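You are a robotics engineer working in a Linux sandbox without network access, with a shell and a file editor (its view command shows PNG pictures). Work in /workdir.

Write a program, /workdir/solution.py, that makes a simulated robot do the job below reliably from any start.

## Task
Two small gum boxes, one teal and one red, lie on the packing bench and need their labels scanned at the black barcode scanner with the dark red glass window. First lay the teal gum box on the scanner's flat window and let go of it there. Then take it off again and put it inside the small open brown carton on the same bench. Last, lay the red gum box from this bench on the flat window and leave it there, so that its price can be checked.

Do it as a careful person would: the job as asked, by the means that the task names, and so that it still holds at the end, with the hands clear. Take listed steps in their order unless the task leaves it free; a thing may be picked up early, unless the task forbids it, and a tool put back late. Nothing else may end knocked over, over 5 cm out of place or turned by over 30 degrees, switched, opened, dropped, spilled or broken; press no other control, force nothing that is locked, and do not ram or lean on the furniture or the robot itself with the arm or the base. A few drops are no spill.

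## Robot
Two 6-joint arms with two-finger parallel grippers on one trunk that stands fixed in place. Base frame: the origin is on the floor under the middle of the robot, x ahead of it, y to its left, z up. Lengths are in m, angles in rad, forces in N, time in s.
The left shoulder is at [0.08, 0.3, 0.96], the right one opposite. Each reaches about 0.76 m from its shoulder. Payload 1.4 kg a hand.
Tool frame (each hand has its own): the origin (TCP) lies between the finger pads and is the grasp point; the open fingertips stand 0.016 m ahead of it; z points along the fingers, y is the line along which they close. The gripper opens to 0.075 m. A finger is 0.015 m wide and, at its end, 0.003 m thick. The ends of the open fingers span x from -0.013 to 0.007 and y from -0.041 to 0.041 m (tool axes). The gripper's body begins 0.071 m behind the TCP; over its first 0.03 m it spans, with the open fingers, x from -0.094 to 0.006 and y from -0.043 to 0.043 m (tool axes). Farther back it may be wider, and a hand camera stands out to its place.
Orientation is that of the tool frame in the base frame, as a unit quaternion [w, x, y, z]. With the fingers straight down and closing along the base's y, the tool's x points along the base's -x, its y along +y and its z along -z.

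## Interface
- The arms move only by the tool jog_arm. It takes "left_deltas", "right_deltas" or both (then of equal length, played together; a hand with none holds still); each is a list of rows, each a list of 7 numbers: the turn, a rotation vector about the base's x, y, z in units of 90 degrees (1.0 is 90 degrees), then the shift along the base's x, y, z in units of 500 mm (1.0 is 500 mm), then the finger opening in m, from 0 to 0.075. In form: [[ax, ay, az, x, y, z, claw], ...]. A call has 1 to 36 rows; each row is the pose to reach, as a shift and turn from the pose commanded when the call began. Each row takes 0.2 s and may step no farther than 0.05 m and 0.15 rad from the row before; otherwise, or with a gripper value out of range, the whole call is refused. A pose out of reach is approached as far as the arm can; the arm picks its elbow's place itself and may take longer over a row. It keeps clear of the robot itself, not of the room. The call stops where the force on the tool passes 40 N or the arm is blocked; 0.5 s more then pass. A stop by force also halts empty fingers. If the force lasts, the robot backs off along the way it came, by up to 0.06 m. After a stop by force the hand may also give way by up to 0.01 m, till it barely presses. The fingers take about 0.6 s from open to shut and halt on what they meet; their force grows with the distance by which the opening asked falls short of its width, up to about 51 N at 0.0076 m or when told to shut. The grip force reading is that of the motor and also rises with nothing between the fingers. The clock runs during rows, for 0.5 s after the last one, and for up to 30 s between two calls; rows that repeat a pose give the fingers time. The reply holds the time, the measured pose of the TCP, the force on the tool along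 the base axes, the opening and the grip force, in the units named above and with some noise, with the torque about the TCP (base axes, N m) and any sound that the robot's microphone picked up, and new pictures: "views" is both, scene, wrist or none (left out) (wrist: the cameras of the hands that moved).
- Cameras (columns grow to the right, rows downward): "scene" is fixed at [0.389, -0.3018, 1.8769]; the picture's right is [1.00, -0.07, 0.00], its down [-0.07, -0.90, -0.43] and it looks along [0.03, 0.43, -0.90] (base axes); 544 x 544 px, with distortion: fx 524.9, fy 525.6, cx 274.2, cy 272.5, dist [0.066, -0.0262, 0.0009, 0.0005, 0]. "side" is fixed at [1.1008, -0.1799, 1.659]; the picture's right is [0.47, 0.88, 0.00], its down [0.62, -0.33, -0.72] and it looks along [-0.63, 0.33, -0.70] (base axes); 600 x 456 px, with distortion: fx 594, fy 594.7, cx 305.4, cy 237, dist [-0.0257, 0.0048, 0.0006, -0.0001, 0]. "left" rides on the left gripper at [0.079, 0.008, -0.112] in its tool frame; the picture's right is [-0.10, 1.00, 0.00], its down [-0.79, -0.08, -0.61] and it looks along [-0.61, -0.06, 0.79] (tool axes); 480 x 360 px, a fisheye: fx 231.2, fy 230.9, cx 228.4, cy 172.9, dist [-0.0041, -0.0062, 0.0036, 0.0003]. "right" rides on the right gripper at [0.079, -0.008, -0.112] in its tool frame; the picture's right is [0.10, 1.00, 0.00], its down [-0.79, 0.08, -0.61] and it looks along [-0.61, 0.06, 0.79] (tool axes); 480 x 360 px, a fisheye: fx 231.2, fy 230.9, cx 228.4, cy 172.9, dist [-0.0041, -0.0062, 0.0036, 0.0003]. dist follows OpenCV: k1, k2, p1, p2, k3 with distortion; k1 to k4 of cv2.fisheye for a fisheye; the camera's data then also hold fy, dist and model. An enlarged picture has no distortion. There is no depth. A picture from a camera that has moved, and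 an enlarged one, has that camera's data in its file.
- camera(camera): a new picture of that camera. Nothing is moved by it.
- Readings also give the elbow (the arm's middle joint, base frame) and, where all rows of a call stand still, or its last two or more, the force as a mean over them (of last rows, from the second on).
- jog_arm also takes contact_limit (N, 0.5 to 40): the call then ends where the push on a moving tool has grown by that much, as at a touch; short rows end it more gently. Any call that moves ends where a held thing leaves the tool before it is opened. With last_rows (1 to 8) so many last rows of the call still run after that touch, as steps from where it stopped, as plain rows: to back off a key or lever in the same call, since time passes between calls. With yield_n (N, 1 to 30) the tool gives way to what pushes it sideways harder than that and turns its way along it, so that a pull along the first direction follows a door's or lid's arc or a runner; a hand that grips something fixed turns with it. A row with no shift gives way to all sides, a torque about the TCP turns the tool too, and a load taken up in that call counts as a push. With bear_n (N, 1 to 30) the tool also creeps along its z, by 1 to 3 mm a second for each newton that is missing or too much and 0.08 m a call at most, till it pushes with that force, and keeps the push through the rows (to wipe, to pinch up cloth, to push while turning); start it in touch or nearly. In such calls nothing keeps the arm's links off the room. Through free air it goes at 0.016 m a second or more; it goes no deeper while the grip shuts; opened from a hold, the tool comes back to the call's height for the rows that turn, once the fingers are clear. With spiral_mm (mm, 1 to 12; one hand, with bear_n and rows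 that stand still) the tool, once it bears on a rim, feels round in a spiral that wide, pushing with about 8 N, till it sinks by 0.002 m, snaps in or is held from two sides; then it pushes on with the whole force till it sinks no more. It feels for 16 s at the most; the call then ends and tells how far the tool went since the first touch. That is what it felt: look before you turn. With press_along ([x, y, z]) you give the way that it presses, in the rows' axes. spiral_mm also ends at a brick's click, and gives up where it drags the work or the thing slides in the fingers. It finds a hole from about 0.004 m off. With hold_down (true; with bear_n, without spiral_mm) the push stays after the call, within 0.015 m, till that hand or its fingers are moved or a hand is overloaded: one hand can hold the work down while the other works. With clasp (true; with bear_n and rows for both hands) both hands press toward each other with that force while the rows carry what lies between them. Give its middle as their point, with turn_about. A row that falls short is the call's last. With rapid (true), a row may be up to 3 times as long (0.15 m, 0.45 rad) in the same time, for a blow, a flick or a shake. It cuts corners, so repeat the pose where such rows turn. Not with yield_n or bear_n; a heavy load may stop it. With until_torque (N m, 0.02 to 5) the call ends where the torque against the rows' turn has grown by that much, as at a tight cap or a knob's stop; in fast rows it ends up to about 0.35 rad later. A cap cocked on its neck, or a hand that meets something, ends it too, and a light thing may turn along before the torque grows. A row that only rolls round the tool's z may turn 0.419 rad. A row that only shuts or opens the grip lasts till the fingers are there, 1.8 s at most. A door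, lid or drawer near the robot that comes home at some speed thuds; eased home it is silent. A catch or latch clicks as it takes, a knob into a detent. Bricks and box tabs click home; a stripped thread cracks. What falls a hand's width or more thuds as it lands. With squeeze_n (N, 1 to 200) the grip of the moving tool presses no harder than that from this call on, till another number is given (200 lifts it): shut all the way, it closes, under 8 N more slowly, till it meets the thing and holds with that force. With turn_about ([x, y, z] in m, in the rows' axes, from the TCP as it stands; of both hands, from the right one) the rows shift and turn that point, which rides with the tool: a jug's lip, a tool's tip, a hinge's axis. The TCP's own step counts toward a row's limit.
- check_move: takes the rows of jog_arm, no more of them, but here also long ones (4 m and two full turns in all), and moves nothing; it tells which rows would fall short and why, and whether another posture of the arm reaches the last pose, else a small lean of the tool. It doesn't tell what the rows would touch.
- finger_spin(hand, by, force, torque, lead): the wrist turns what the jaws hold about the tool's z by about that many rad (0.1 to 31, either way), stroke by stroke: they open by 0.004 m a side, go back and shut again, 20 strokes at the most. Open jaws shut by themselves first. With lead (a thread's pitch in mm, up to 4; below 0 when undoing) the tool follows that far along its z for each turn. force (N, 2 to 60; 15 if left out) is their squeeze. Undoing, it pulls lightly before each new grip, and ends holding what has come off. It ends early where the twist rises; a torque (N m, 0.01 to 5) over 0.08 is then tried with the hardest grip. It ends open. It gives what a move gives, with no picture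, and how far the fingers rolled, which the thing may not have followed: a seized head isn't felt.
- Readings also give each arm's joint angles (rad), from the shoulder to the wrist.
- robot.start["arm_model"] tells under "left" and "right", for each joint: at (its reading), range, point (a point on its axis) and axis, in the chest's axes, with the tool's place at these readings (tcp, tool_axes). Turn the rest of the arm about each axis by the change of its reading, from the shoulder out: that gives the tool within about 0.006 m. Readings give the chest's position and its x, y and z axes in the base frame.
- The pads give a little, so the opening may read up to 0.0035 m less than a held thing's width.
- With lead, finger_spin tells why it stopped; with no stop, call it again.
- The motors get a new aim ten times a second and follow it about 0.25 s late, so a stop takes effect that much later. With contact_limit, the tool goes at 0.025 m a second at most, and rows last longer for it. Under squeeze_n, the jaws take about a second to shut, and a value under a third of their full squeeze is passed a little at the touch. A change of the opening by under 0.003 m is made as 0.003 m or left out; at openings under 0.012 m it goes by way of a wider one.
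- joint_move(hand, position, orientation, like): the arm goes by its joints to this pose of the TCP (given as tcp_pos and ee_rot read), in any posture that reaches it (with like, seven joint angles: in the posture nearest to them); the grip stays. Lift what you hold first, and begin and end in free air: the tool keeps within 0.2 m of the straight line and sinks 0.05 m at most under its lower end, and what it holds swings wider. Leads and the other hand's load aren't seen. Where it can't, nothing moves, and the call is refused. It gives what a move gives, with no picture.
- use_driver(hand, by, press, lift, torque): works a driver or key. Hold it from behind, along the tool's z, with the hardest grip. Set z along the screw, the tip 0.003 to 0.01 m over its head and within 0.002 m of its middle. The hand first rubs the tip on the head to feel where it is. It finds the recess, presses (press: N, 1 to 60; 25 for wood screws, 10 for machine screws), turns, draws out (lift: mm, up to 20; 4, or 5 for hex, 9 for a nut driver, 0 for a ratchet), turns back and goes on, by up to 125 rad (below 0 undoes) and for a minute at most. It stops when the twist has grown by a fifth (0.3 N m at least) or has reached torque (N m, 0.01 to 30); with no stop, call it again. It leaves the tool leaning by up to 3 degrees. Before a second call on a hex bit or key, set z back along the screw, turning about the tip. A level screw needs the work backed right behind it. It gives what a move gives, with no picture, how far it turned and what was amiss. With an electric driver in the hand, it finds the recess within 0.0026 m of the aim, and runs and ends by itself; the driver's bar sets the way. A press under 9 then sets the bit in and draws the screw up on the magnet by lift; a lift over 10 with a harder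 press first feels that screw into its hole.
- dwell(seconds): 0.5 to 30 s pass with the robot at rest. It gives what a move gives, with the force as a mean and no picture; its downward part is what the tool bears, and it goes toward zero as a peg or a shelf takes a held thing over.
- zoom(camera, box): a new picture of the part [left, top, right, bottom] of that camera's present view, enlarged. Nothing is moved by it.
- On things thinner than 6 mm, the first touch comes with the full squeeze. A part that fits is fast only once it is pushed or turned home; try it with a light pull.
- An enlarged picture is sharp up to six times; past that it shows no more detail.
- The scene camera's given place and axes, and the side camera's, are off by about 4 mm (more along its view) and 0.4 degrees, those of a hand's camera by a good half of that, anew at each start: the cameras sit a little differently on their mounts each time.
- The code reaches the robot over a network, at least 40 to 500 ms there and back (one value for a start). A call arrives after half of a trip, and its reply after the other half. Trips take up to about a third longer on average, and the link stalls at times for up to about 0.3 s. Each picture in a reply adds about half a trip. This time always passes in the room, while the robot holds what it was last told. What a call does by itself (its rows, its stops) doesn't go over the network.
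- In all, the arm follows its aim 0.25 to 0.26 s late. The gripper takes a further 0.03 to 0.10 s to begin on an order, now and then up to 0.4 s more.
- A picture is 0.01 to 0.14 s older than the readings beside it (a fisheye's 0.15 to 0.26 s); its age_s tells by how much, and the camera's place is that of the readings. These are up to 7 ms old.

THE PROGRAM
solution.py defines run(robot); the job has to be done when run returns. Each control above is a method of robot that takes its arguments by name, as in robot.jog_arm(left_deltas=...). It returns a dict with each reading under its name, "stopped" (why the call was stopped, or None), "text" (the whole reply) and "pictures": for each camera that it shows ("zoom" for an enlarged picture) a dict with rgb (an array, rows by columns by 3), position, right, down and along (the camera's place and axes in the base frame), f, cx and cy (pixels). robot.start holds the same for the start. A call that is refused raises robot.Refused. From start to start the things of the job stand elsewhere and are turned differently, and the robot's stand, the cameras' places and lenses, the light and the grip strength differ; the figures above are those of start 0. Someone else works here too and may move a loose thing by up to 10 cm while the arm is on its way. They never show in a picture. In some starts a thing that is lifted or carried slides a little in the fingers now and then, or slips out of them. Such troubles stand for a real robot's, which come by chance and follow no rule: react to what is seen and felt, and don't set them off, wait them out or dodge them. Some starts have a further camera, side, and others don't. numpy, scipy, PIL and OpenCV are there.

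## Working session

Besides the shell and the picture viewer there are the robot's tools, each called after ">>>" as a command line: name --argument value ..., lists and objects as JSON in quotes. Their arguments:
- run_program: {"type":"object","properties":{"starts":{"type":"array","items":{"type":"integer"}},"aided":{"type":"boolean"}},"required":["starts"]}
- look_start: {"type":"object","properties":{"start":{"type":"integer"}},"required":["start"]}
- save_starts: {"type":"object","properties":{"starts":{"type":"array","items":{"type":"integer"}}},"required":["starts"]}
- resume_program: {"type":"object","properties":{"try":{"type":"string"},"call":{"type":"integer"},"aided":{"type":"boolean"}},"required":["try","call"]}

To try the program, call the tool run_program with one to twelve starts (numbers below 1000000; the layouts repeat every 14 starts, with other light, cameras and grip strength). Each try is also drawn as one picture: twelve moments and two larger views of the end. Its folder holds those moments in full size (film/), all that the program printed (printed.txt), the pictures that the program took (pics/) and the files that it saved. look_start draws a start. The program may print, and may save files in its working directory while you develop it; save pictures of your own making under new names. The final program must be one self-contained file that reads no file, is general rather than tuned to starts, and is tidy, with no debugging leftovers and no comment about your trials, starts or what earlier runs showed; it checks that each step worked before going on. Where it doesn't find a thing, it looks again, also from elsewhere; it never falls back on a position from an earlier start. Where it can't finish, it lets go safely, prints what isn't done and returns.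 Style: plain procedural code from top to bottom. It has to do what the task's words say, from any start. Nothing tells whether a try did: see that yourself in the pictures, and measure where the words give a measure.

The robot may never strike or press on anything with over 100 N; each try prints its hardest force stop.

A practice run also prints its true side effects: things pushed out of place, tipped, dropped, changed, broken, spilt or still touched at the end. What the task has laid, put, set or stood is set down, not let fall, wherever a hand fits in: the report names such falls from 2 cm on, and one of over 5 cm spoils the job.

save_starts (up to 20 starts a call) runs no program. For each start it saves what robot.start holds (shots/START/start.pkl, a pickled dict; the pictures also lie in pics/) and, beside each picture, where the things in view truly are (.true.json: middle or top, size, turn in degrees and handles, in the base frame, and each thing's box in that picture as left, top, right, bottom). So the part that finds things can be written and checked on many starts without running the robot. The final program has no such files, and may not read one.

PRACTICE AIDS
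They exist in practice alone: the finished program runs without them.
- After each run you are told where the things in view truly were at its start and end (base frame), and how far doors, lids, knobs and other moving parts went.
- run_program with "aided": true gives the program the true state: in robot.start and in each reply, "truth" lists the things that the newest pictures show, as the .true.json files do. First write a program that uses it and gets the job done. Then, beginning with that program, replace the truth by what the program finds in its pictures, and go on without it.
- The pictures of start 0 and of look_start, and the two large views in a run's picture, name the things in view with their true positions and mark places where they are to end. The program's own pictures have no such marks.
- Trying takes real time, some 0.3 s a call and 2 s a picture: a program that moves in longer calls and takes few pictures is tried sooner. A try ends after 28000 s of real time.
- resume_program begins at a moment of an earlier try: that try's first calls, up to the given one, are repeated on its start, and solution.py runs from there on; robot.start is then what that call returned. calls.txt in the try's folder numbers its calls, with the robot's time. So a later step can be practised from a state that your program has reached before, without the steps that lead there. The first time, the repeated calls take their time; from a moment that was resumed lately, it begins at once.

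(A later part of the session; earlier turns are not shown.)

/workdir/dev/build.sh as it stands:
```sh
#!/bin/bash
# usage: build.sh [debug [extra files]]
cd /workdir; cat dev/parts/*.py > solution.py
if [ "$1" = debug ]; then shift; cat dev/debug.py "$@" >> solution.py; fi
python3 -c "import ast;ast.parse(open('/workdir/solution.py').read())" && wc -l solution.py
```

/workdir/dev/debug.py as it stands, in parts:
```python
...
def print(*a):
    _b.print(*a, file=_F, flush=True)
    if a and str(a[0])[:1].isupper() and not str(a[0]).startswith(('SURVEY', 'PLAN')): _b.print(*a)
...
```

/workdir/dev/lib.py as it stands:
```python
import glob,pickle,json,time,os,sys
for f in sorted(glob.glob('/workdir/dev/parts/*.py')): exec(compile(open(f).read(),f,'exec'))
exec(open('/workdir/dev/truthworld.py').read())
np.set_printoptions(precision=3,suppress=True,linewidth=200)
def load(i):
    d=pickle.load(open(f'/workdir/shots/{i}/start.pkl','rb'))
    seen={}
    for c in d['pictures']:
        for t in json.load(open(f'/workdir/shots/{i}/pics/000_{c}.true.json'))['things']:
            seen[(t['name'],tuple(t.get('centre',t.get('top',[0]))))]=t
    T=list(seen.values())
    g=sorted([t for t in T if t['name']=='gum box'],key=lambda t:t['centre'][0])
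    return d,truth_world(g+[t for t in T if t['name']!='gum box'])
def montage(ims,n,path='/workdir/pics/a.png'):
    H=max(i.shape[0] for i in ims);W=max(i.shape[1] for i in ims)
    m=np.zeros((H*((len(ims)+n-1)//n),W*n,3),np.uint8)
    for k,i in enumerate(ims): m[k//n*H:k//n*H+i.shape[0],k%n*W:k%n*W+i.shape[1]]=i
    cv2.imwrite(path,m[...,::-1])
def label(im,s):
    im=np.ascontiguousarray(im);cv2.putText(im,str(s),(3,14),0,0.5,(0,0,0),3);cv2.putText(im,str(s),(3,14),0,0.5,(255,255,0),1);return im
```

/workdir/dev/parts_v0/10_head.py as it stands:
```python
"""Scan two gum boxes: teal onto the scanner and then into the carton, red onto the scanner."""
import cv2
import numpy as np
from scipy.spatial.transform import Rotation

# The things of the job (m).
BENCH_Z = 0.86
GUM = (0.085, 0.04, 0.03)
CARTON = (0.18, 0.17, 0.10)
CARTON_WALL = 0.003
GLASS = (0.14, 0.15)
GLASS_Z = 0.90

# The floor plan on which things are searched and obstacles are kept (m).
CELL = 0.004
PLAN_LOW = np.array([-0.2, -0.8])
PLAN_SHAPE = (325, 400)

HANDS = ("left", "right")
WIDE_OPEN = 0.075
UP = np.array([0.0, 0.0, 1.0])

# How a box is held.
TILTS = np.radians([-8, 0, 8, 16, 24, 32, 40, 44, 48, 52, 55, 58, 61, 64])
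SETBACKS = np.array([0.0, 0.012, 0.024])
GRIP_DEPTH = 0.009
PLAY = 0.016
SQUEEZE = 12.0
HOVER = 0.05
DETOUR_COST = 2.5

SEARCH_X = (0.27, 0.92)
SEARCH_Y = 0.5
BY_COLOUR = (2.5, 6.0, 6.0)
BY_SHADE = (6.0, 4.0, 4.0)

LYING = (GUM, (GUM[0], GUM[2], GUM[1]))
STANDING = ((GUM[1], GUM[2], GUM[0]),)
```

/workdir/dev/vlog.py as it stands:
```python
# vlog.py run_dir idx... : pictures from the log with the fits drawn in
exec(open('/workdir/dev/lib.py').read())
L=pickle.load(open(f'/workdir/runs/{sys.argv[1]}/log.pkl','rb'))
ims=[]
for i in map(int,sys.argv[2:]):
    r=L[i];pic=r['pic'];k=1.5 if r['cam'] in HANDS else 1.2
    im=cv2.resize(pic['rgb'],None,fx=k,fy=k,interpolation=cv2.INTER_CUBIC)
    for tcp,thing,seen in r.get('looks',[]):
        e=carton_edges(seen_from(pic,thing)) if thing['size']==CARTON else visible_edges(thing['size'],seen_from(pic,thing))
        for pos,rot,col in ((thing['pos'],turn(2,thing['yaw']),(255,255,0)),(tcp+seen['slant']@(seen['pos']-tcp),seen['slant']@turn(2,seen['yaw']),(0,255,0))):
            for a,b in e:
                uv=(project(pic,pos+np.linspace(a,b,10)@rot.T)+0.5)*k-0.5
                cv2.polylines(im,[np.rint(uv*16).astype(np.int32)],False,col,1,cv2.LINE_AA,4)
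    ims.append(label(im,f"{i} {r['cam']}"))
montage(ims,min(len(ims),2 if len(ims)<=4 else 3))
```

View /workdir/pics/a.png

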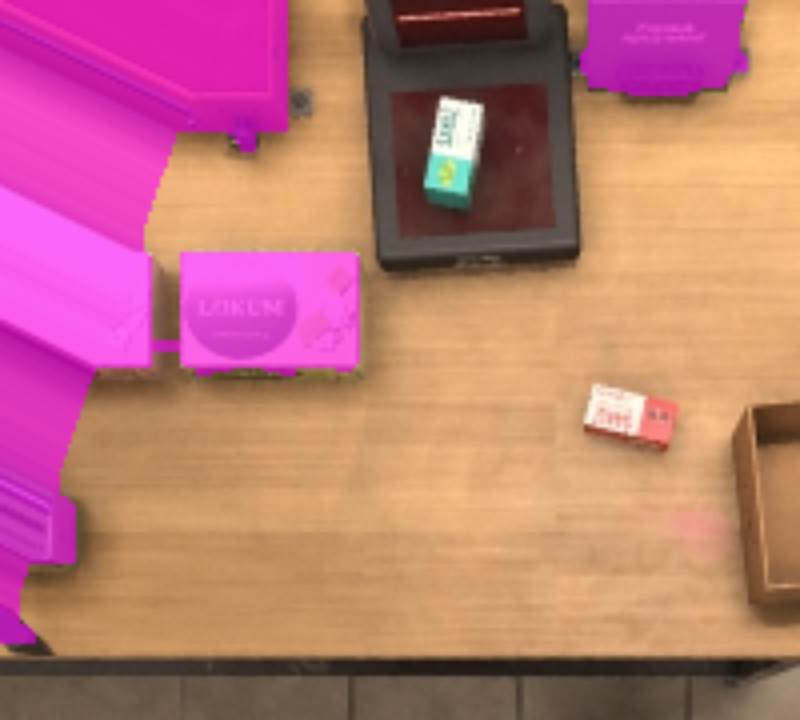

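```bash
cd /workdir; dev/build.sh debug; cat > dev/summ.py <<'E'
import sys,glob,re
for d in sorted(glob.glob(f'/workdir/runs/{sys.argv[1]}*'),key=lambda d:int(d.split('start')[-1])):
    T=open(d+'/dbg.txt').read().split('\n')
    plans=[re.sub(r'PLAN (\w)\w+ (\w)\w+ (\w)\w+->(\w)\w+ cost ([\d.]+).*',r'\1\2:\3\4(\5)',l) for l in T if l.startswith('PLAN')]
    sup=[float(re.search(r' s([\d.]+) ',l).group(1)) for l in T if 'LOOK' in l]
    F=max(max(abs(float(x)) for x in re.search(r'F \[([^\]]*)\]',l).group(1).split()) for l in T if ' F [' in l)
    print(d.split('/')[-1],' '.join(plans),'| sup',' '.join(f'{s*100:.0f}' for s in sorted(sup)[:5]),'| Fmax',F)
E
```

```text
1104 solution.py
```

>>> run_program --starts '[4,7,8,9,10,11,12,13]' --aided true

```text
start 4: the program ran to its end; ended at 310 s after 152 calls; force stops 0; side effects: none; picture: runs/010_start4/film.png
truly, at the start (base frame, m): gum box middle [0.402, -0.066, 0.875], turned 46.0 degrees; price checker window top [0.772, 0.085, 0.9], turned -86.0 degrees; order carton top [0.444, -0.267, 0.863], turned -84.0 degrees; gum box middle [0.532, -0.068, 0.875], turned 77.0 degrees; biscuit pack middle [0.42, 0.55, 0.891], turned -90.0 degrees; order carton middle [0.444, -0.267, 0.91], turned -84.0 degrees; turkish delight box middle [0.63, 0.28, 0.88], turned -90.0 degrees; turkish delight box middle [0.63, 0.48, 0.88], turned -90.0 degrees
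truly, at the end (base frame, m): gum box middle [0.44, -0.268, 0.879], turned 5.0 degrees; price checker window top [0.772, 0.085, 0.9], turned -86.0 degrees; order carton top [0.444, -0.267, 0.863], turned -84.0 degrees; gum box middle [0.768, 0.102, 0.915], turned 170.0 degrees; biscuit pack middle [0.42, 0.55, 0.891], turned -90.0 degrees; order carton middle [0.444, -0.267, 0.91], turned -84.0 degrees; hazelnut spread tub middle [0.42, 0.75, 0.88], turned -90.0 degrees; turkish delight box middle [0.63, 0.48, 0.88], turned -90.0 degrees; turkish delight box middle [0.63, 0.28, 0.88], turned -90.0 degrees; open coffee pouch middle [0.65, 0.67, 0.875], turned -90.0 degrees
truly, parts that move: date coder power switch turns from 0 (shut) to 90 (open) degrees: 0 at the start, 0 to 0 on the way, 0 at the end; date coder lever turns from 42 (shut) to -3 (open) degrees: 42 at the start, 42 to 42 on the way, 42 at the end; tape feeder tape roll turns from 0 (shut) to 360 (open) degrees: 0 at the start, 0 to 0 on the way, 0 at the end; tape feeder lever turns from 0 (shut) to 70 (open) degrees: -0 at the start, -0 to -0 on the way, -0 at the end
The teal box lies on the scanner.
The teal box lies in the carton.
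The red box lies on the scanner.

start 7: the program ran to its end; ended at 279 s after 135 calls; force stops 0; side effects: none; picture: runs/010_start7/film.png
truly, at the start (base frame, m): gum box middle [0.432, 0.138, 0.875], turned -3.0 degrees; price checker window top [0.772, 0.185, 0.9], turned -86.0 degrees; order carton top [0.551, -0.139, 0.863], turned -102.0 degrees; gum box middle [0.586, 0.141, 0.875], turned -35.0 degrees; order carton middle [0.551, -0.139, 0.91], turned -102.0 degrees; turkish delight box middle [0.63, 0.38, 0.88], turned -90.0 degrees; biscuit pack middle [0.42, 0.65, 0.891], turned -90.0 degrees; turkish delight box middle [0.63, 0.58, 0.88], turned -90.0 degrees; date coder power switch middle [0.803, 0.41, 0.886], turned to 0.0 degrees (shut 0.0, open 90.0)
truly, at the end (base frame, m): gum box middle [0.533, -0.127, 0.879], turned -10.0 degrees; price checker window top [0.772, 0.185, 0.9], turned -86.0 degrees; order carton top [0.551, -0.139, 0.863], turned -102.0 degrees; gum box middle [0.769, 0.211, 0.915], turned -3.0 degrees; biscuit pack middle [0.42, 0.65, 0.891], turned -90.0 degrees; turkish delight box middle [0.63, 0.38, 0.88], turned -90.0 degrees; turkish delight box middle [0.63, 0.58, 0.88], turned -90.0 degrees
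truly, parts that move: date coder power switch turns from 0 (shut) to 90 (open) degrees: 0 at the start, 0 to 0 on the way, 0 at the end; date coder lever turns from 42 (shut) to -3 (open) degrees: 42 at the start, 42 to 42 on the way, 42 at the end; tape feeder tape roll turns from 0 (shut) to 360 (open) degrees: 0 at the start, 0 to 0 on the way, 0 at the end; tape feeder lever turns from 0 (shut) to 70 (open) degrees: -0 at the start, -0 to -0 on the way, -0 at the end
The teal box lies on the scanner.
The left hand stopped: stopped in row 10 (left hand): the held thing left the tool; the commanded pose is now the measured one
The right hand stopped: stopped in row 9 (right hand): the held thing left the tool; the commanded pose is now the measured one
The teal box lies in the carton.
The left hand stopped: stopped in row 7 (left hand): the held thing left the tool; the commanded pose is now the measured one
The red box lies on the scanner.

start 8: the program ran to its end; ended at 277 s after 152 calls; force stops 0; side effects: none; picture: runs/010_start8/film.png
truly, at the start (base frame, m): gum box middle [0.382, 0.116, 0.875], turned -18.0 degrees; price checker window top [0.772, 0.285, 0.9], turned -86.0 degrees; order carton top [0.481, -0.055, 0.863], turned -111.0 degrees; gum box middle [0.435, 0.264, 0.875], turned 105.0 degrees; order carton middle [0.481, -0.055, 0.91], turned -111.0 degrees; turkish delight box middle [0.63, 0.48, 0.88], turned -90.0 degrees
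truly, at the end (base frame, m): gum box middle [0.486, -0.058, 0.879], turned -20.0 degrees; price checker window top [0.772, 0.285, 0.9], turned -86.0 degrees; order carton top [0.481, -0.055, 0.863], turned -111.0 degrees; gum box middle [0.761, 0.312, 0.915], turned 179.0 degrees; biscuit pack middle [0.42, 0.75, 0.891], turned -90.0 degrees; turkish delight box middle [0.63, 0.48, 0.88], turned -90.0 degrees
truly, parts that move: date coder power switch turns from 0 (shut) to 90 (open) degrees: 0 at the start, 0 to 0 on the way, 0 at the end; date coder lever turns from 42 (shut) to -3 (open) degrees: 42 at the start, 42 to 42 on the way, 42 at the end; tape feeder tape roll turns from 0 (shut) to 360 (open) degrees: 0 at the start, 0 to 0 on the way, 0 at the end; tape feeder lever turns from 0 (shut) to 70 (open) degrees: -0 at the start, -0 to -0 on the way, -0 at the end
The left hand stopped: stopped in row 7 (left hand): the held thing left the tool; the commanded pose is now the measured one
The teal box lies on the scanner.
The teal box lies in the carton.
The left hand stopped: stopped in row 7 (left hand): the held thing left the tool; the commanded pose is now the measured one
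The red box lies on the scanner.

start 9: the program ran to its end; ended at 219 s after 123 calls; force stops 0; side effects: none; picture: runs/010_start9/film.png
truly, at the start (base frame, m): gum box middle [0.359, 0.058, 0.875], turned -23.0 degrees; price checker window top [0.772, 0.185, 0.9], turned -86.0 degrees; order carton top [0.388, -0.157, 0.863], turned -2.0 degrees; gum box middle [0.516, 0.032, 0.875], turned 169.0 degrees; order carton middle [0.388, -0.157, 0.91], turned -2.0 degrees; turkish delight box middle [0.63, 0.38, 0.88], turned -90.0 degrees; biscuit pack middle [0.42, 0.65, 0.891], turned -90.0 degrees; turkish delight box middle [0.63, 0.58, 0.88], turned -90.0 degrees; date coder power switch middle [0.803, 0.41, 0.886], turned to 0.0 degrees (shut 0.0, open 90.0)
truly, at the end (base frame, m): gum box middle [0.375, -0.158, 0.879], turned 178.0 degrees; price checker window top [0.772, 0.185, 0.9], turned -86.0 degrees; order carton top [0.388, -0.157, 0.863], turned -2.0 degrees; gum box middle [0.768, 0.208, 0.915], turned -180.0 degrees; biscuit pack middle [0.42, 0.65, 0.891], turned -90.0 degrees; order carton middle [0.388, -0.157, 0.91], turned -2.0 degrees; turkish delight box middle [0.63, 0.38, 0.88], turned -90.0 degrees; turkish delight box middle [0.63, 0.58, 0.88], turned -90.0 degrees; hazelnut spread tub middle [0.42, 0.85, 0.88], turned -90.0 degrees
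truly, parts that move: date coder power switch turns from 0 (shut) to 90 (open) degrees: 0 at the start, 0 to 0 on the way, 0 at the end; date coder lever turns from 42 (shut) to -3 (open) degrees: 42 at the start, 42 to 42 on the way, 42 at the end; tape feeder tape roll turns from 0 (shut) to 360 (open) degrees: 0 at the start, 0 to 0 on the way, 0 at the end; tape feeder lever turns from 0 (shut) to 70 (open) degrees: -0 at the start, -0 to -0 on the way, -0 at the end
The teal box lies on the scanner.
The teal box lies in the carton.
The red box lies on the scanner.

start 10: the program ran to its end; ended at 176 s after 69 calls; force stops 0; side effects: none; picture: runs/010_start10/film.png
truly, at the start (base frame, m): gum box middle [0.365, 0.102, 0.875], turned 112.0 degrees; price checker window top [0.772, 0.185, 0.9], turned -86.0 degrees; order carton top [0.514, -0.131, 0.863], turned -16.0 degrees; gum box middle [0.548, 0.124, 0.875], turned 6.0 degrees; order carton middle [0.514, -0.131, 0.91], turned -16.0 degrees; turkish delight box middle [0.63, 0.38, 0.88], turned -90.0 degrees; biscuit pack middle [0.42, 0.65, 0.891], turned -90.0 degrees; turkish delight box middle [0.63, 0.58, 0.88], turned -90.0 degrees; date coder power switch middle [0.803, 0.41, 0.886], turned to 0.0 degrees (shut 0.0, open 90.0)
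truly, at the end (base frame, m): gum box middle [0.63, 0.176, 0.88], turned 152.0 degrees; price checker window top [0.772, 0.185, 0.9], turned -86.0 degrees; order carton top [0.514, -0.131, 0.863], turned -16.0 degrees; gum box middle [0.547, 0.125, 0.875], turned 7.0 degrees; biscuit pack middle [0.42, 0.65, 0.891], turned -90.0 degrees; turkish delight box middle [0.63, 0.38, 0.88], turned -90.0 degrees; turkish delight box middle [0.63, 0.58, 0.88], turned -90.0 degrees; order carton middle [0.514, -0.131, 0.91], turned -16.0 degrees
truly, parts that move: date coder power switch turns from 0 (shut) to 90 (open) degrees: 0 at the start, 0 to 0 on the way, 0 at the end; tape feeder tape roll turns from 0 (shut) to 360 (open) degrees: 0 at the start, 0 to 0 on the way, 0 at the end; date coder lever turns from 42 (shut) to -3 (open) degrees: 42 at the start, 42 to 42 on the way, 42 at the end; tape feeder lever turns from 0 (shut) to 70 (open) degrees: -0 at the start, -0 to -0 on the way, -0 at the end
The teal box lies on the scanner.
The left hand stopped: stopped in row 13 (left hand): the held thing left the tool; the commanded pose is now the measured one
Neither hand can take the teal box to the carton.
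Not done: teal box to the carton, red box to the scanner

start 11: the program ran to its end; ended at 233 s after 125 calls; force stops 0; side effects: none; picture: runs/010_start11/film.png
truly, at the start (base frame, m): gum box middle [0.378, 0.067, 0.875], turned 123.0 degrees; price checker window top [0.772, 0.185, 0.9], turned -86.0 degrees; order carton top [0.454, -0.165, 0.863], turned 160.0 degrees; gum box middle [0.534, 0.073, 0.875], turned -114.0 degrees; turkish delight box middle [0.63, 0.38, 0.88], turned -90.0 degrees; order carton middle [0.454, -0.165, 0.91], turned 160.0 degrees; biscuit pack middle [0.42, 0.65, 0.891], turned -90.0 degrees; turkish delight box middle [0.63, 0.58, 0.88], turned -90.0 degrees; date coder power switch middle [0.803, 0.41, 0.886], turned to 0.0 degrees (shut 0.0, open 90.0)
truly, at the end (base frame, m): gum box middle [0.437, -0.156, 0.879], turned 160.0 degrees; price checker window top [0.772, 0.185, 0.9], turned -86.0 degrees; order carton top [0.456, -0.16, 0.863], turned 160.0 degrees; gum box middle [0.763, 0.212, 0.915], turned -1.0 degrees; biscuit pack middle [0.42, 0.65, 0.891], turned -90.0 degrees; order carton middle [0.456, -0.16, 0.91], turned 160.0 degrees; turkish delight box middle [0.63, 0.38, 0.88], turned -90.0 degrees; turkish delight box middle [0.63, 0.58, 0.88], turned -90.0 degrees
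truly, parts that move: date coder power switch turns from 0 (shut) to 90 (open) degrees: 0 at the start, 0 to 0 on the way, 0 at the end; date coder lever turns from 42 (shut) to -3 (open) degrees: 42 at the start, 42 to 42 on the way, 42 at the end; tape feeder tape roll turns from 0 (shut) to 360 (open) degrees: 0 at the start, 0 to 0 on the way, 0 at the end; tape feeder lever turns from 0 (shut) to 70 (open) degrees: -0 at the start, -0 to -0 on the way, -0 at the end
The teal box lies on the scanner.
The teal box lies in the carton.
The red box lies on the scanner.

start 12: the program ran to its end; ended at 246 s after 125 calls; force stops 0; side effects: none; picture: runs/010_start12/film.png
truly, at the start (base frame, m): gum box middle [0.34, 0.111, 0.875], turned 153.0 degrees; price checker window top [0.772, 0.235, 0.9], turned -86.0 degrees; order carton top [0.52, -0.093, 0.863], turned -90.0 degrees; gum box middle [0.473, 0.183, 0.875], turned -165.0 degrees; order carton middle [0.52, -0.093, 0.91], turned -90.0 degrees; turkish delight box middle [0.63, 0.43, 0.88], turned -90.0 degrees; biscuit pack middle [0.42, 0.7, 0.891], turned -90.0 degrees; turkish delight box middle [0.63, 0.63, 0.88], turned -90.0 degrees; date coder power switch middle [0.803, 0.46, 0.886], turned to 0.0 degrees (shut 0.0, open 90.0)
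truly, at the end (base frame, m): gum box middle [0.503, -0.094, 0.879], turned 0.0 degrees; price checker window top [0.772, 0.235, 0.9], turned -86.0 degrees; order carton top [0.52, -0.093, 0.863], turned -90.0 degrees; gum box middle [0.762, 0.26, 0.915], turned 180.0 degrees; biscuit pack middle [0.42, 0.7, 0.891], turned -90.0 degrees; turkish delight box middle [0.63, 0.43, 0.88], turned -90.0 degrees; turkish delight box middle [0.63, 0.63, 0.88], turned -90.0 degrees
truly, parts that move: date coder power switch turns from 0 (shut) to 90 (open) degrees: 0 at the start, 0 to 0 on the way, 0 at the end; tape feeder tape roll turns from 0 (shut) to 360 (open) degrees: 0 at the start, 0 to 0 on the way, 0 at the end; date coder lever turns from 42 (shut) to -3 (open) degrees: 42 at the start, 42 to 42 on the way, 42 at the end; tape feeder lever turns from 0 (shut) to 70 (open) degrees: -0 at the start, -0 to -0 on the way, -0 at the end
The teal box lies on the scanner.
The teal box lies in the carton.
The red box lies on the scanner.

start 13: the program ran to its end; ended at 284 s after 158 calls; force stops 0; side effects: none; picture: runs/010_start13/film.png
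truly, at the start (base frame, m): gum box middle [0.352, 0.071, 0.875], turned 173.0 degrees; price checker window top [0.772, 0.185, 0.9], turned -86.0 degrees; order carton top [0.449, -0.143, 0.863], turned -162.0 degrees; gum box middle [0.45, 0.157, 0.875], turned -136.0 degrees; order carton middle [0.449, -0.143, 0.91], turned -162.0 degrees; turkish delight box middle [0.63, 0.38, 0.88], turned -90.0 degrees; biscuit pack middle [0.42, 0.65, 0.891], turned -90.0 degrees; turkish delight box middle [0.63, 0.58, 0.88], turned -90.0 degrees; date coder power switch middle [0.803, 0.41, 0.886], turned to 0.0 degrees (shut 0.0, open 90.0)
truly, at the end (base frame, m): gum box middle [0.435, -0.152, 0.879], turned -160.0 degrees; price checker window top [0.772, 0.185, 0.9], turned -86.0 degrees; order carton top [0.45, -0.147, 0.863], turned -161.0 degrees; gum box middle [0.768, 0.207, 0.915], turned 179.0 degrees; biscuit pack middle [0.42, 0.65, 0.891], turned -90.0 degrees; order carton middle [0.45, -0.147, 0.91], turned -161.0 degrees; turkish delight box middle [0.63, 0.38, 0.88], turned -90.0 degrees; turkish delight box middle [0.63, 0.58, 0.88], turned -90.0 degrees
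truly, parts that move: date coder power switch turns from 0 (shut) to 90 (open) degrees: 0 at the start, 0 to 0 on the way, 0 at the end; date coder lever turns from 42 (shut) to -3 (open) degrees: 42 at the start, 42 to 42 on the way, 42 at the end; tape feeder tape roll turns from 0 (shut) to 360 (open) degrees: 0 at the start, 0 to 0 on the way, 0 at the end; tape feeder lever turns from 0 (shut) to 70 (open) degrees: -0 at the start, -0 to -0 on the way, -0 at the end
The teal box lies on the scanner.
The teal box is not where it was seen.
The teal box lies in the carton.
The red box lies on the scanner.
```

```bash
cd /workdir; ls runs | tail -3; python3 dev/summ.py $(ls runs | tail -1 | cut -c1-3)
```

```text
010_start7
010_start8
010_start9
010_start4 tr:bb(9.3) tl:bs(6.1) tl:sb(11.2) tr:bc(0.2) rl:bs(8.7) | sup 77 86 86 87 88 | Fmax 16.0
010_start7 tl:bs(2.5) tl:sb(6.9) tr:bb(18.6) tr:bc(2.6) rl:bs(3.0) rl:bs(3.0) | sup 57 83 85 86 93 | Fmax 13.0
010_start8 tl:bs(2.6) tl:bs(3.4) tl:sb(7.1) tl:bc(2.0) rl:bs(2.2) rl:bs(2.3) | sup 61 81 82 83 86 | Fmax 18.0
010_start9 tl:bs(4.3) tl:sb(6.8) tr:bc(0.7) rl:bs(2.8) | sup 75 85 87 88 91 | Fmax 16.0
010_start10 tl:bs(1.9) tl:sb(6.5) PLAN None | sup 95 95 97 98 98 | Fmax 14.0
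010_start11 tl:bs(3.5) tl:sb(8.3) tr:bc(1.5) rl:bs(7.6) | sup 68 75 89 89 90 | Fmax 16.0
010_start12 tl:bs(4.9) tl:sb(5.7) tr:bc(0.1) rl:bs(2.3) | sup 72 76 88 88 91 | Fmax 16.0
010_start13 tl:bb(6.2) tl:bs(3.0) tl:sb(7.1) tr:bc(0.7) tr:bc(0.7) rl:bs(3.4) | sup 76 92 92 93 93 | Fmax 10.0
```

```bash
cd /workdir; awk '/scanner->bench/,0' runs/010_start10/dbg.txt | cut -c1-200; echo; grep -E "SURVEY|teal:|truth gum.*$|PLAN|stopped" runs/010_start7/dbg.txt | grep -v LOOK | cut -c1-150 | sed -n 5,30p; python3 dev/vlog.py 010_start10 4 7
```

```text
PLAN teal left scanner->bench cost 6.5 s 0.024 pick -0/61 lean 0 put [360  60 875] -90/48
      t=84 l n=22 aim [714 201 981] err [-2  3  4] z 985.0 rot [ 0.  0. -0.] F [-5.  2.  1.] w 75.0 f 0
   LOOK #5 [768 205 922] -1 h0.03 s0.98 t-0.30 slant [-1.3 -2.7 -0. ] shift [5 4 7] -0  truth gum [765 209 915] 178/0 | ord [ 514 -131  863] -16/0 | gum [548 124 875] 6/0 | ord [ 514 -131  910] -16/0
      t=86 l n=3 aim [719 206 988] err [-1 -2  3] z 990.4 rot [0. 0. 0.] F [ 2. -1.  1.] w 75.0 f 0
   LOOK #6 [768 208 923] -0 h0.03 s0.98 t-0.29 slant [-1.4 -3.   0. ] shift [0 3 1] 0  truth gum [765 209 915] 178/0 | ord [ 514 -131  863] -16/0 | gum [548 124 875] 6/0 | ord [ 514 -131  910] -16/0
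      t=88 l n=2 aim [719 209 989] err [ 0 -2  0] z 988.2 rot [0. 0. 0.] F [ 2. -1.  0.] w 75.0 f 0
      t=90 l n=4 aim [744 209 989] err [-2 -1  7] z 995.4 rot [-0. -1.  0.] F [-13.   2.  -2.] w 75.0 f 0
      t=92 l n=7 aim [744 209 929] err [-1  0  6] z 934.6 rot [ 0. -1.  0.] F [ 5. -2.  0.] w 75.0 f 0
      t=93 l n=2 aim [745 209 923] err [-1 -1  9] z 932.0 rot [ 0. -1.  0.] F [ 7. -2.  1.] w 75.0 f 0
      t=94 l n=2 aim [745 210 919] err [ 0 -2 11] z 930.2 rot [ 0. -1.  0.] F [-0. -0.  2.] w 75.0 f 0
      t=99 l n=3 aim [745 210 919] err [ 0 -1  7] z 925.7 rot [ 0. -1.  0.] F [ 2. -1.  1.] w 39.2 f 12
      t=101 l n=7 aim [744 209 989] err [ -3   0 -23] z 965.7 rot [0. 3. 0.] F [ 1. -0. -4.] w 39.2 f 12
   PICK True
The left hand stopped: stopped in row 13 (left hand): the held thing left the tool; the commanded pose is now the measured one
      t=106 l n=21 aim [536 103 964] err [0 0 0] z 964.0 rot [0. 0. 0.] F [0. 1. 0.] w 8.4 f 0 TEXT t: 105.5 / left_tcp_pos: [0.5357, 0.1029, 0.964] / left_ee_rot: [0.366, 0.455, 0.796, -0.159] / left
   PUT False
      t=107 l n=4 aim [ 536  103 1010] err [ 0  0 -6] z 1003.8 rot [ 0.  1. -0.] F [-1.  1. -2.] w 0.0 f 8
      t=112 l n=21 aim [ 260  460 1040] err [ 4 -1  0] z 1040.0 rot [-0. -0. -1.] F [5. 2. 3.] w 75.0 f 0
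      t=121 l n=14 aim [ 330  160 1040] err [-2  1  0] z 1040.4 rot [ 0.  0. -0.] F [-2.  2. -1.] w 75.0 f 0
      t=125 l n=14 aim [ 260  460 1040] err [ 3  0 -2] z 1038.3 rot [ 0.  0. -0.] F [ 2.  0. -0.] w 75.0 f 0
      t=130 r n=14 aim [ 330 -160 1040] err [-2 -3  0] z 1040.1 rot [-0.  1. -1.] F [-3. -1. -2.] w 75.0 f 0
      t=134 r n=14 aim [ 260 -460 1040] err [ 2 -2 -1] z 1038.9 rot [-0.  1.  1.] F [ 3. -1.  2.] w 75.0 f 0
      t=140 l n=16 aim [ 460  150 1040] err [-4  2  2] z 1042.3 rot [-0. -0. -0.] F [-2.  2. -2.] w 75.0 f 0
      t=145 l n=16 aim [ 260  460 1040] err [4 0 0] z 1039.9 rot [ 0. -0. -0.] F [3. 1. 1.] w 75.0 f 0
      t=151 r n=16 aim [ 460 -150 1040] err [-3 -3  1] z 1041.4 rot [-0.  0. -0.] F [-10.  -3.  -6.] w 75.0 f 0
      t=155 r n=16 aim [ 260 -460 1040] err [ 2 -4  0] z 1040.0 rot [-0.  1.  1.] F [ 4. -5.  3.] w 75.0 f 0
      t=161 l n=16 aim [ 560  220 1060] err [-2  2  5] z 1064.7 rot [ 0. -0. -0.] F [ 5. -0.  2.] w 75.0 f 0
      t=166 l n=16 aim [ 260  460 1040] err [ 3  0 -1] z 1039.1 rot [0. 0. 0.] F [4. 2. 3.] w 75.0 f 0
      t=171 r n=16 aim [ 560 -220 1060] err [-1 -2  1] z 1061.0 rot [-0.  0. -0.] F [ 4. -1.  3.] w 75.0 f 0
      t=176 r n=16 aim [ 260 -460 1040] err [ 2 -3 -1] z 1038.8 rot [-0.  1.  0.] F [ 2. -0.  1.] w 75.0 f 0
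SURVEY #14 True 
   scanner: [762 187 900] 3 h0.15 s0.81 t0.00 
   carton: [ 500 -127  960] 163 h0.1 s0.91 t0.00 
   teal: [ 732 -304  880] 74 h0.04 s0.66 t-0.26 
   red: [537 128 875] 8 h0.03 s0.85 t0.52 
   truth gum [630 176 880] 152/90 | ord [ 514 -131  863] -16/0 | gum [547 125 875] 7/0 | ord [ 514 -131  910] -16/0
PLAN None
Neither hand can take the teal box to the carton.
Not done: teal box to the carton, red box to the scanner

SURVEY #4 True 
   teal: [764 214 915] 174 h0.03 s0.81 t-0.41 
   truth gum [767 214 915] -3/0 | ord [ 551 -139  863] -102/0 | gum [586 141 875] -35/0
PLAN teal left scanner->bench cost 6.9 s 0.024 pick -6/61 lean 0 put [420  60 875] 0/48
The left hand stopped: stopped in row 10 (left hand): the held thing left the tool; the commanded pose is now the measured one
SURVEY #7 True 
   teal: [628  76 875] 26 h0.03 s0.90 t-0.36 
   truth gum [632  77 875] 25/0 | ord [ 551 -139  863] -102/0 | gum [586 141 875] -36/0
PLAN teal right bench->bench cost 18.6 s 0.031 pick 26/48 lean 15 put [420  40 875] 45/48
The right hand stopped: stopped in row 9 (right hand): the held thing left the tool; the commanded pose is now the measured one
SURVEY #10 True 
   teal: [469  45 875] 56 h0.03 s0.87 t-0.23 
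   truth gum [475  46 875] 54/0 | ord [ 551 -139  863] -102/0 | gum [589 146 875] -32/0
PLAN teal right bench->carton cost 2.6 s 0.0 pick 64/24 lean 0 put [ 528 -128  878] -12/16
SURVEY #15 True 
   teal: [ 527 -130  878] 170 h0.03 s0.96 t-0.08 
   truth gum [ 533 -127  879] -10/0 | ord [ 551 -139  863] -102/0 | gum [589 146 875] -32/0
PLAN red left bench->scanner cost 3.0 s 0.024 pick -32/48 lean 0 put [762 215 915] 0/61
The left hand stopped: stopped in row 7 (left hand): the held thing left the tool; the commanded pose is now the measured one
SURVEY #18 True 
   teal: [ 527 -130  878] 170 h0.03 s0.96 t-0.08 
   truth gum [ 533 -127  879] -10/0 | ord [ 551 -139  863] -102/0 | gum [581 149 875] -31/0
PLAN red left bench->scanner cost 3.0 s 0.024 pick -32/48 lean 0 put [762 215 915] 0/61
SURVEY #22 True 
   teal: [ 527 -130  878] 169 h0.03 s0.96 t-0.08 
   truth gum [ 533 -127  879] -10/0 | ord [ 551 -139  863] -102/0 | gum [769 211 915] -3/0
```

View /workdir/pics/a.png

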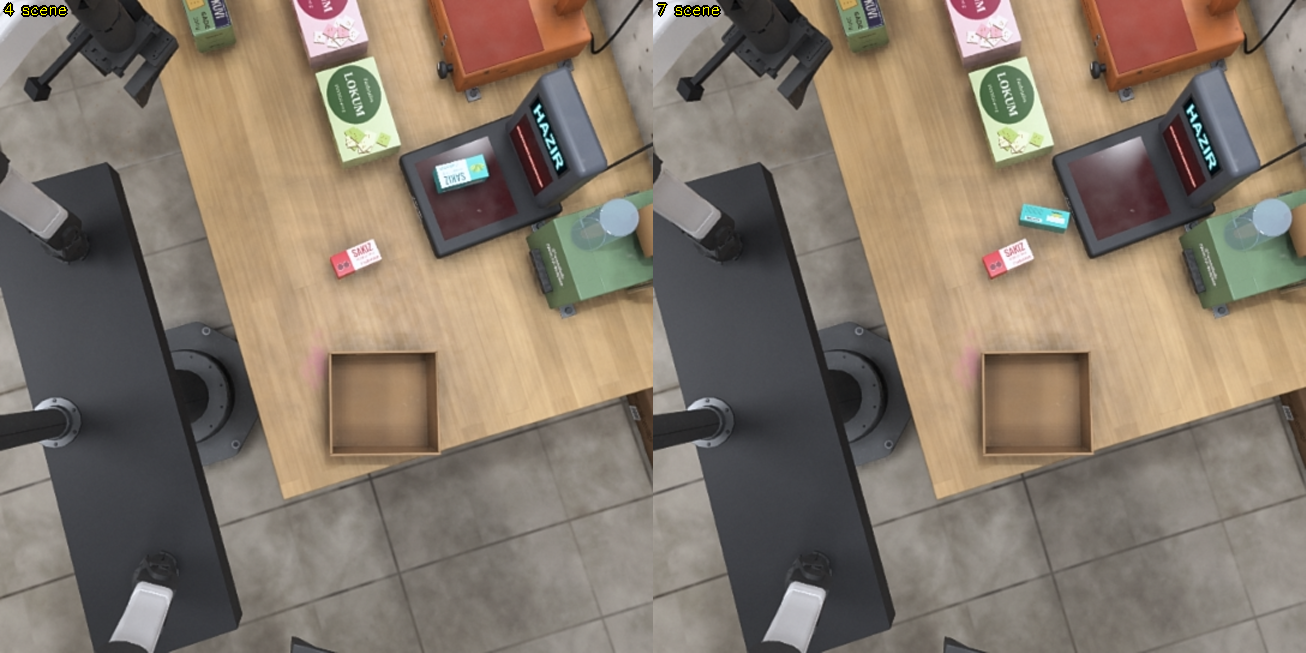

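```bash
cd /workdir; ls; ls dev dev/parts; wc -l dev/parts/*; cat dev/build.sh; cat dev/parts/10_head.py dev/parts/20_geo.py dev/parts/30_cam.py
```

```text
dev
pics
runs
shots
solution.py
start0
dev:
build.sh
debug.py
exp1.py
geo.py
lib.py
parts
parts_v0
summ.py
t1.py
t10.py
t11.py
t12.py
t2.py
t3.py
t4.py
t5.py
t6.py
t7.py
t8.py
t9.py
truthworld.py
vlog.py

dev/parts:
10_head.py
20_geo.py
30_cam.py
32_fit.py
34_find.py
40_kin.py
50_plan.py
60_move.py
70_survey.py
80_job.py
   54 dev/parts/10_head.py
   61 dev/parts/20_geo.py
   49 dev/parts/30_cam.py
  105 dev/parts/32_fit.py
  159 dev/parts/34_find.py
  103 dev/parts/40_kin.py
  210 dev/parts/50_plan.py
   82 dev/parts/60_move.py
   71 dev/parts/70_survey.py
  170 dev/parts/80_job.py
 1064 total
#!/bin/bash
# usage: build.sh [debug [extra files]]
cd /workdir; cat dev/parts/*.py > solution.py
if [ "$1" = debug ]; then shift; cat dev/debug.py "$@" >> solution.py; fi
python3 -c "import ast;ast.parse(open('/workdir/solution.py').read())" && wc -l solution.py
"""Scan two gum boxes: the teal one goes onto the scanner and then into the carton, the red one onto the scanner.

The hands are parked and the fixed cameras find the things. One pick and place is planned, by way of the
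bench where no single grip reaches both ends. The hand's camera corrects the grip, the box is lowered by
feel, and the bench is surveyed again to see what has come of it.
"""
import cv2
import numpy as np
from scipy.spatial.transform import Rotation

# The job, and how often each step may take up its box.
STEPS = (("teal", "scanner"), ("teal", "carton"), ("red", "scanner"))
ATTEMPTS = 10

# The things of the job (m).
BENCH_Z = 0.86
GUM = (0.085, 0.04, 0.03)
LYING = (GUM, (GUM[0], GUM[2], GUM[1]))
STANDING = ((GUM[1], GUM[2], GUM[0]),)
CARTON = (0.18, 0.17, 0.10)
CARTON_WALL = 0.003
GLASS = (0.14, 0.15)
GLASS_Z = 0.90

# Where things are searched, and the floor plan on which obstacles are kept (m).
SEARCH_X = (0.27, 0.92)
SEARCH_Y = 0.5
CELL = 0.004
PLAN_LOW = np.array([-0.2, -0.8])
PLAN_SHAPE = (325, 400)

# How much brightness, redness and blueness count toward an edge.
BY_COLOUR = (2.5, 6.0, 6.0)
BY_SHADE = (6.0, 4.0, 4.0)
REDNESS = {"teal": -1, "red": 1}

# Poses of the left hand, mirrored for the right: x, y, z, yaw and tilt.
PARKED = (0.26, 0.46, 1.04, 0.6, 0.1)
LOOKOUTS = ((0.33, 0.16, 1.04, -0.5, 0.2), (0.46, 0.15, 1.04, -0.4, 0.4), (0.56, 0.22, 1.06, -0.1, 0.7))

# How a box is held: the fingers close across its width, tilt along its length and may sit back from its middle.
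TILTS = np.radians([-8, 0, 8, 16, 24, 32, 40, 44, 48, 52, 55, 58, 61, 64, 67, 70])
SETBACKS = np.array([0.0, 0.012, 0.024, 0.031])
SKEWS = np.radians([0, -8, 8, -16, 16])
LEANS = np.radians([0, -8, 8, -15, 15])
GRIP_DEPTH = 0.009
WIDE_OPEN = 0.075
PLAY = 0.016
SQUEEZE = 12.0
HOVER = 0.06
DETOUR_COST = 2.5

HANDS = ("left", "right")
UP = np.array([0.0, 0.0, 1.0])

# ---------------------------------------------------------------- geometry

def turn(axis, angle):
    """Rotation matrices about the x (0), y (1) or z (2) axis."""
    angle = np.asarray(angle, float)
    i, j = (axis + 1) % 3, (axis + 2) % 3
    matrix = np.zeros(angle.shape + (3, 3))
    matrix[..., axis, axis] = 1
    matrix[..., i, i] = matrix[..., j, j] = np.cos(angle)
    matrix[..., j, i] = np.sin(angle)
    matrix[..., i, j] = -np.sin(angle)
    return matrix


def heading(yaw):
    return np.stack([np.cos(yaw), np.sin(yaw), np.zeros_like(yaw)], -1)


def wrap(angle, period=2 * np.pi):
    return (angle + period / 2) % period - period / 2


def lattice(*axes):
    """All combinations of the given values, one to a row."""
    return np.stack(np.meshgrid(*axes, indexing="ij"), -1).reshape(-1, len(axes))


def outline(thing, xs, ys, z=0.0):
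    """The corners of a level rectangle given in a thing's own axes."""
    corners = np.array([[xs[0], ys[0], z], [xs[1], ys[0], z], [xs[1], ys[1], z], [xs[0], ys[1], z]])
    return thing["pos"] + corners @ turn(2, thing["yaw"]).T


def footprint(thing, grow=0.0):
    x, y = thing["size"][0] / 2 + grow, thing["size"][1] / 2 + grow
    return outline(thing, (-x, x), (-y, y))


def inset(thing, points):
    """How far points lie inside a thing's footprint (below 0: outside)."""
    local = (points - thing["pos"]) @ turn(2, thing["yaw"])
    return np.min(np.array(thing["size"][:2]) / 2 - np.abs(local[..., :2]), -1)


def cells(points):
    index = np.rint((points[..., :2] - PLAN_LOW) / CELL).astype(int)
    return np.clip(index[..., 0], 0, PLAN_SHAPE[0] - 1), np.clip(index[..., 1], 0, PLAN_SHAPE[1] - 1)


def plan_mask(*polygons):
    mask = np.zeros(PLAN_SHAPE, np.uint8)
    for corners in polygons:
        index = np.rint((corners[:, 1::-1] - PLAN_LOW[::-1]) / CELL * 16).astype(np.int32)
        cv2.fillConvexPoly(mask, cv2.convexHull(index), 1, shift=4)
    return mask > 0


def distance_to(mask):
    return np.minimum(cv2.distanceTransform((~mask).astype(np.uint8), cv2.DIST_L2, 5) * CELL, 1.0)


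# ---------------------------------------------------------------- pictures

def project(picture, points):
    """Pixels (column, row) of points in the base frame."""
    out = points - picture["position"]
    x, y, z = out @ picture["right"], out @ picture["down"], out @ picture["along"]
    k = picture.get("dist", np.zeros(5))
    if picture.get("model") == "fisheye":
        radius = np.hypot(x, y) + 1e-9
        angle = np.arctan2(radius, z)
        scale = angle * np.polyval([*k[::-1], 1], angle ** 2) / radius
        u, v = x * scale, y * scale
    else:
        x, y = np.clip(np.array([x, y]) / np.maximum(z, 1e-3), -1.2, 1.2)
        square = x * x + y * y
        scale = np.polyval([k[4], k[1], k[0], 1], square)
        u = x * scale + 2 * k[2] * x * y + k[3] * (square + 2 * x * x)
        v = y * scale + 2 * k[3] * x * y + k[2] * (square + 2 * y * y)
    return np.stack([picture["f"] * u + picture["cx"], picture.get("fy", picture["f"]) * v + picture["cy"]], -1)


def tones(picture):
    """Each pixel as log brightness, redness and blueness."""
    red, green, blue = np.moveaxis(np.log(picture["rgb"].astype(np.float32) + 20), -1, 0)
    return np.stack([(red + green + blue) / 3, red - green, blue - green], -1)


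def sample(image, pixels):
    """The image's values at a table of pixels."""
    pixels = pixels.astype(np.float32)
    return cv2.remap(image, pixels[..., 0], pixels[..., 1], cv2.INTER_LINEAR, borderMode=cv2.BORDER_REPLICATE)


def in_view(picture, pixels):
    rows, columns = picture["rgb"].shape[:2]
    return (pixels >= 0).all(-1) & (pixels <= (columns - 1, rows - 1)).all(-1)


def along_sight(picture, points, z):
    """Where the camera's lines of sight through points meet the height z."""
    out = points - picture["position"]
    return picture["position"] + out * (z - picture["position"][2]) / out[..., 2:]


def plan_points(z):
    index = lattice(np.arange(PLAN_SHAPE[0]), np.arange(PLAN_SHAPE[1]))
    return np.column_stack([PLAN_LOW + CELL * index, np.full(len(index), z)]).reshape(*PLAN_SHAPE, 3)
```

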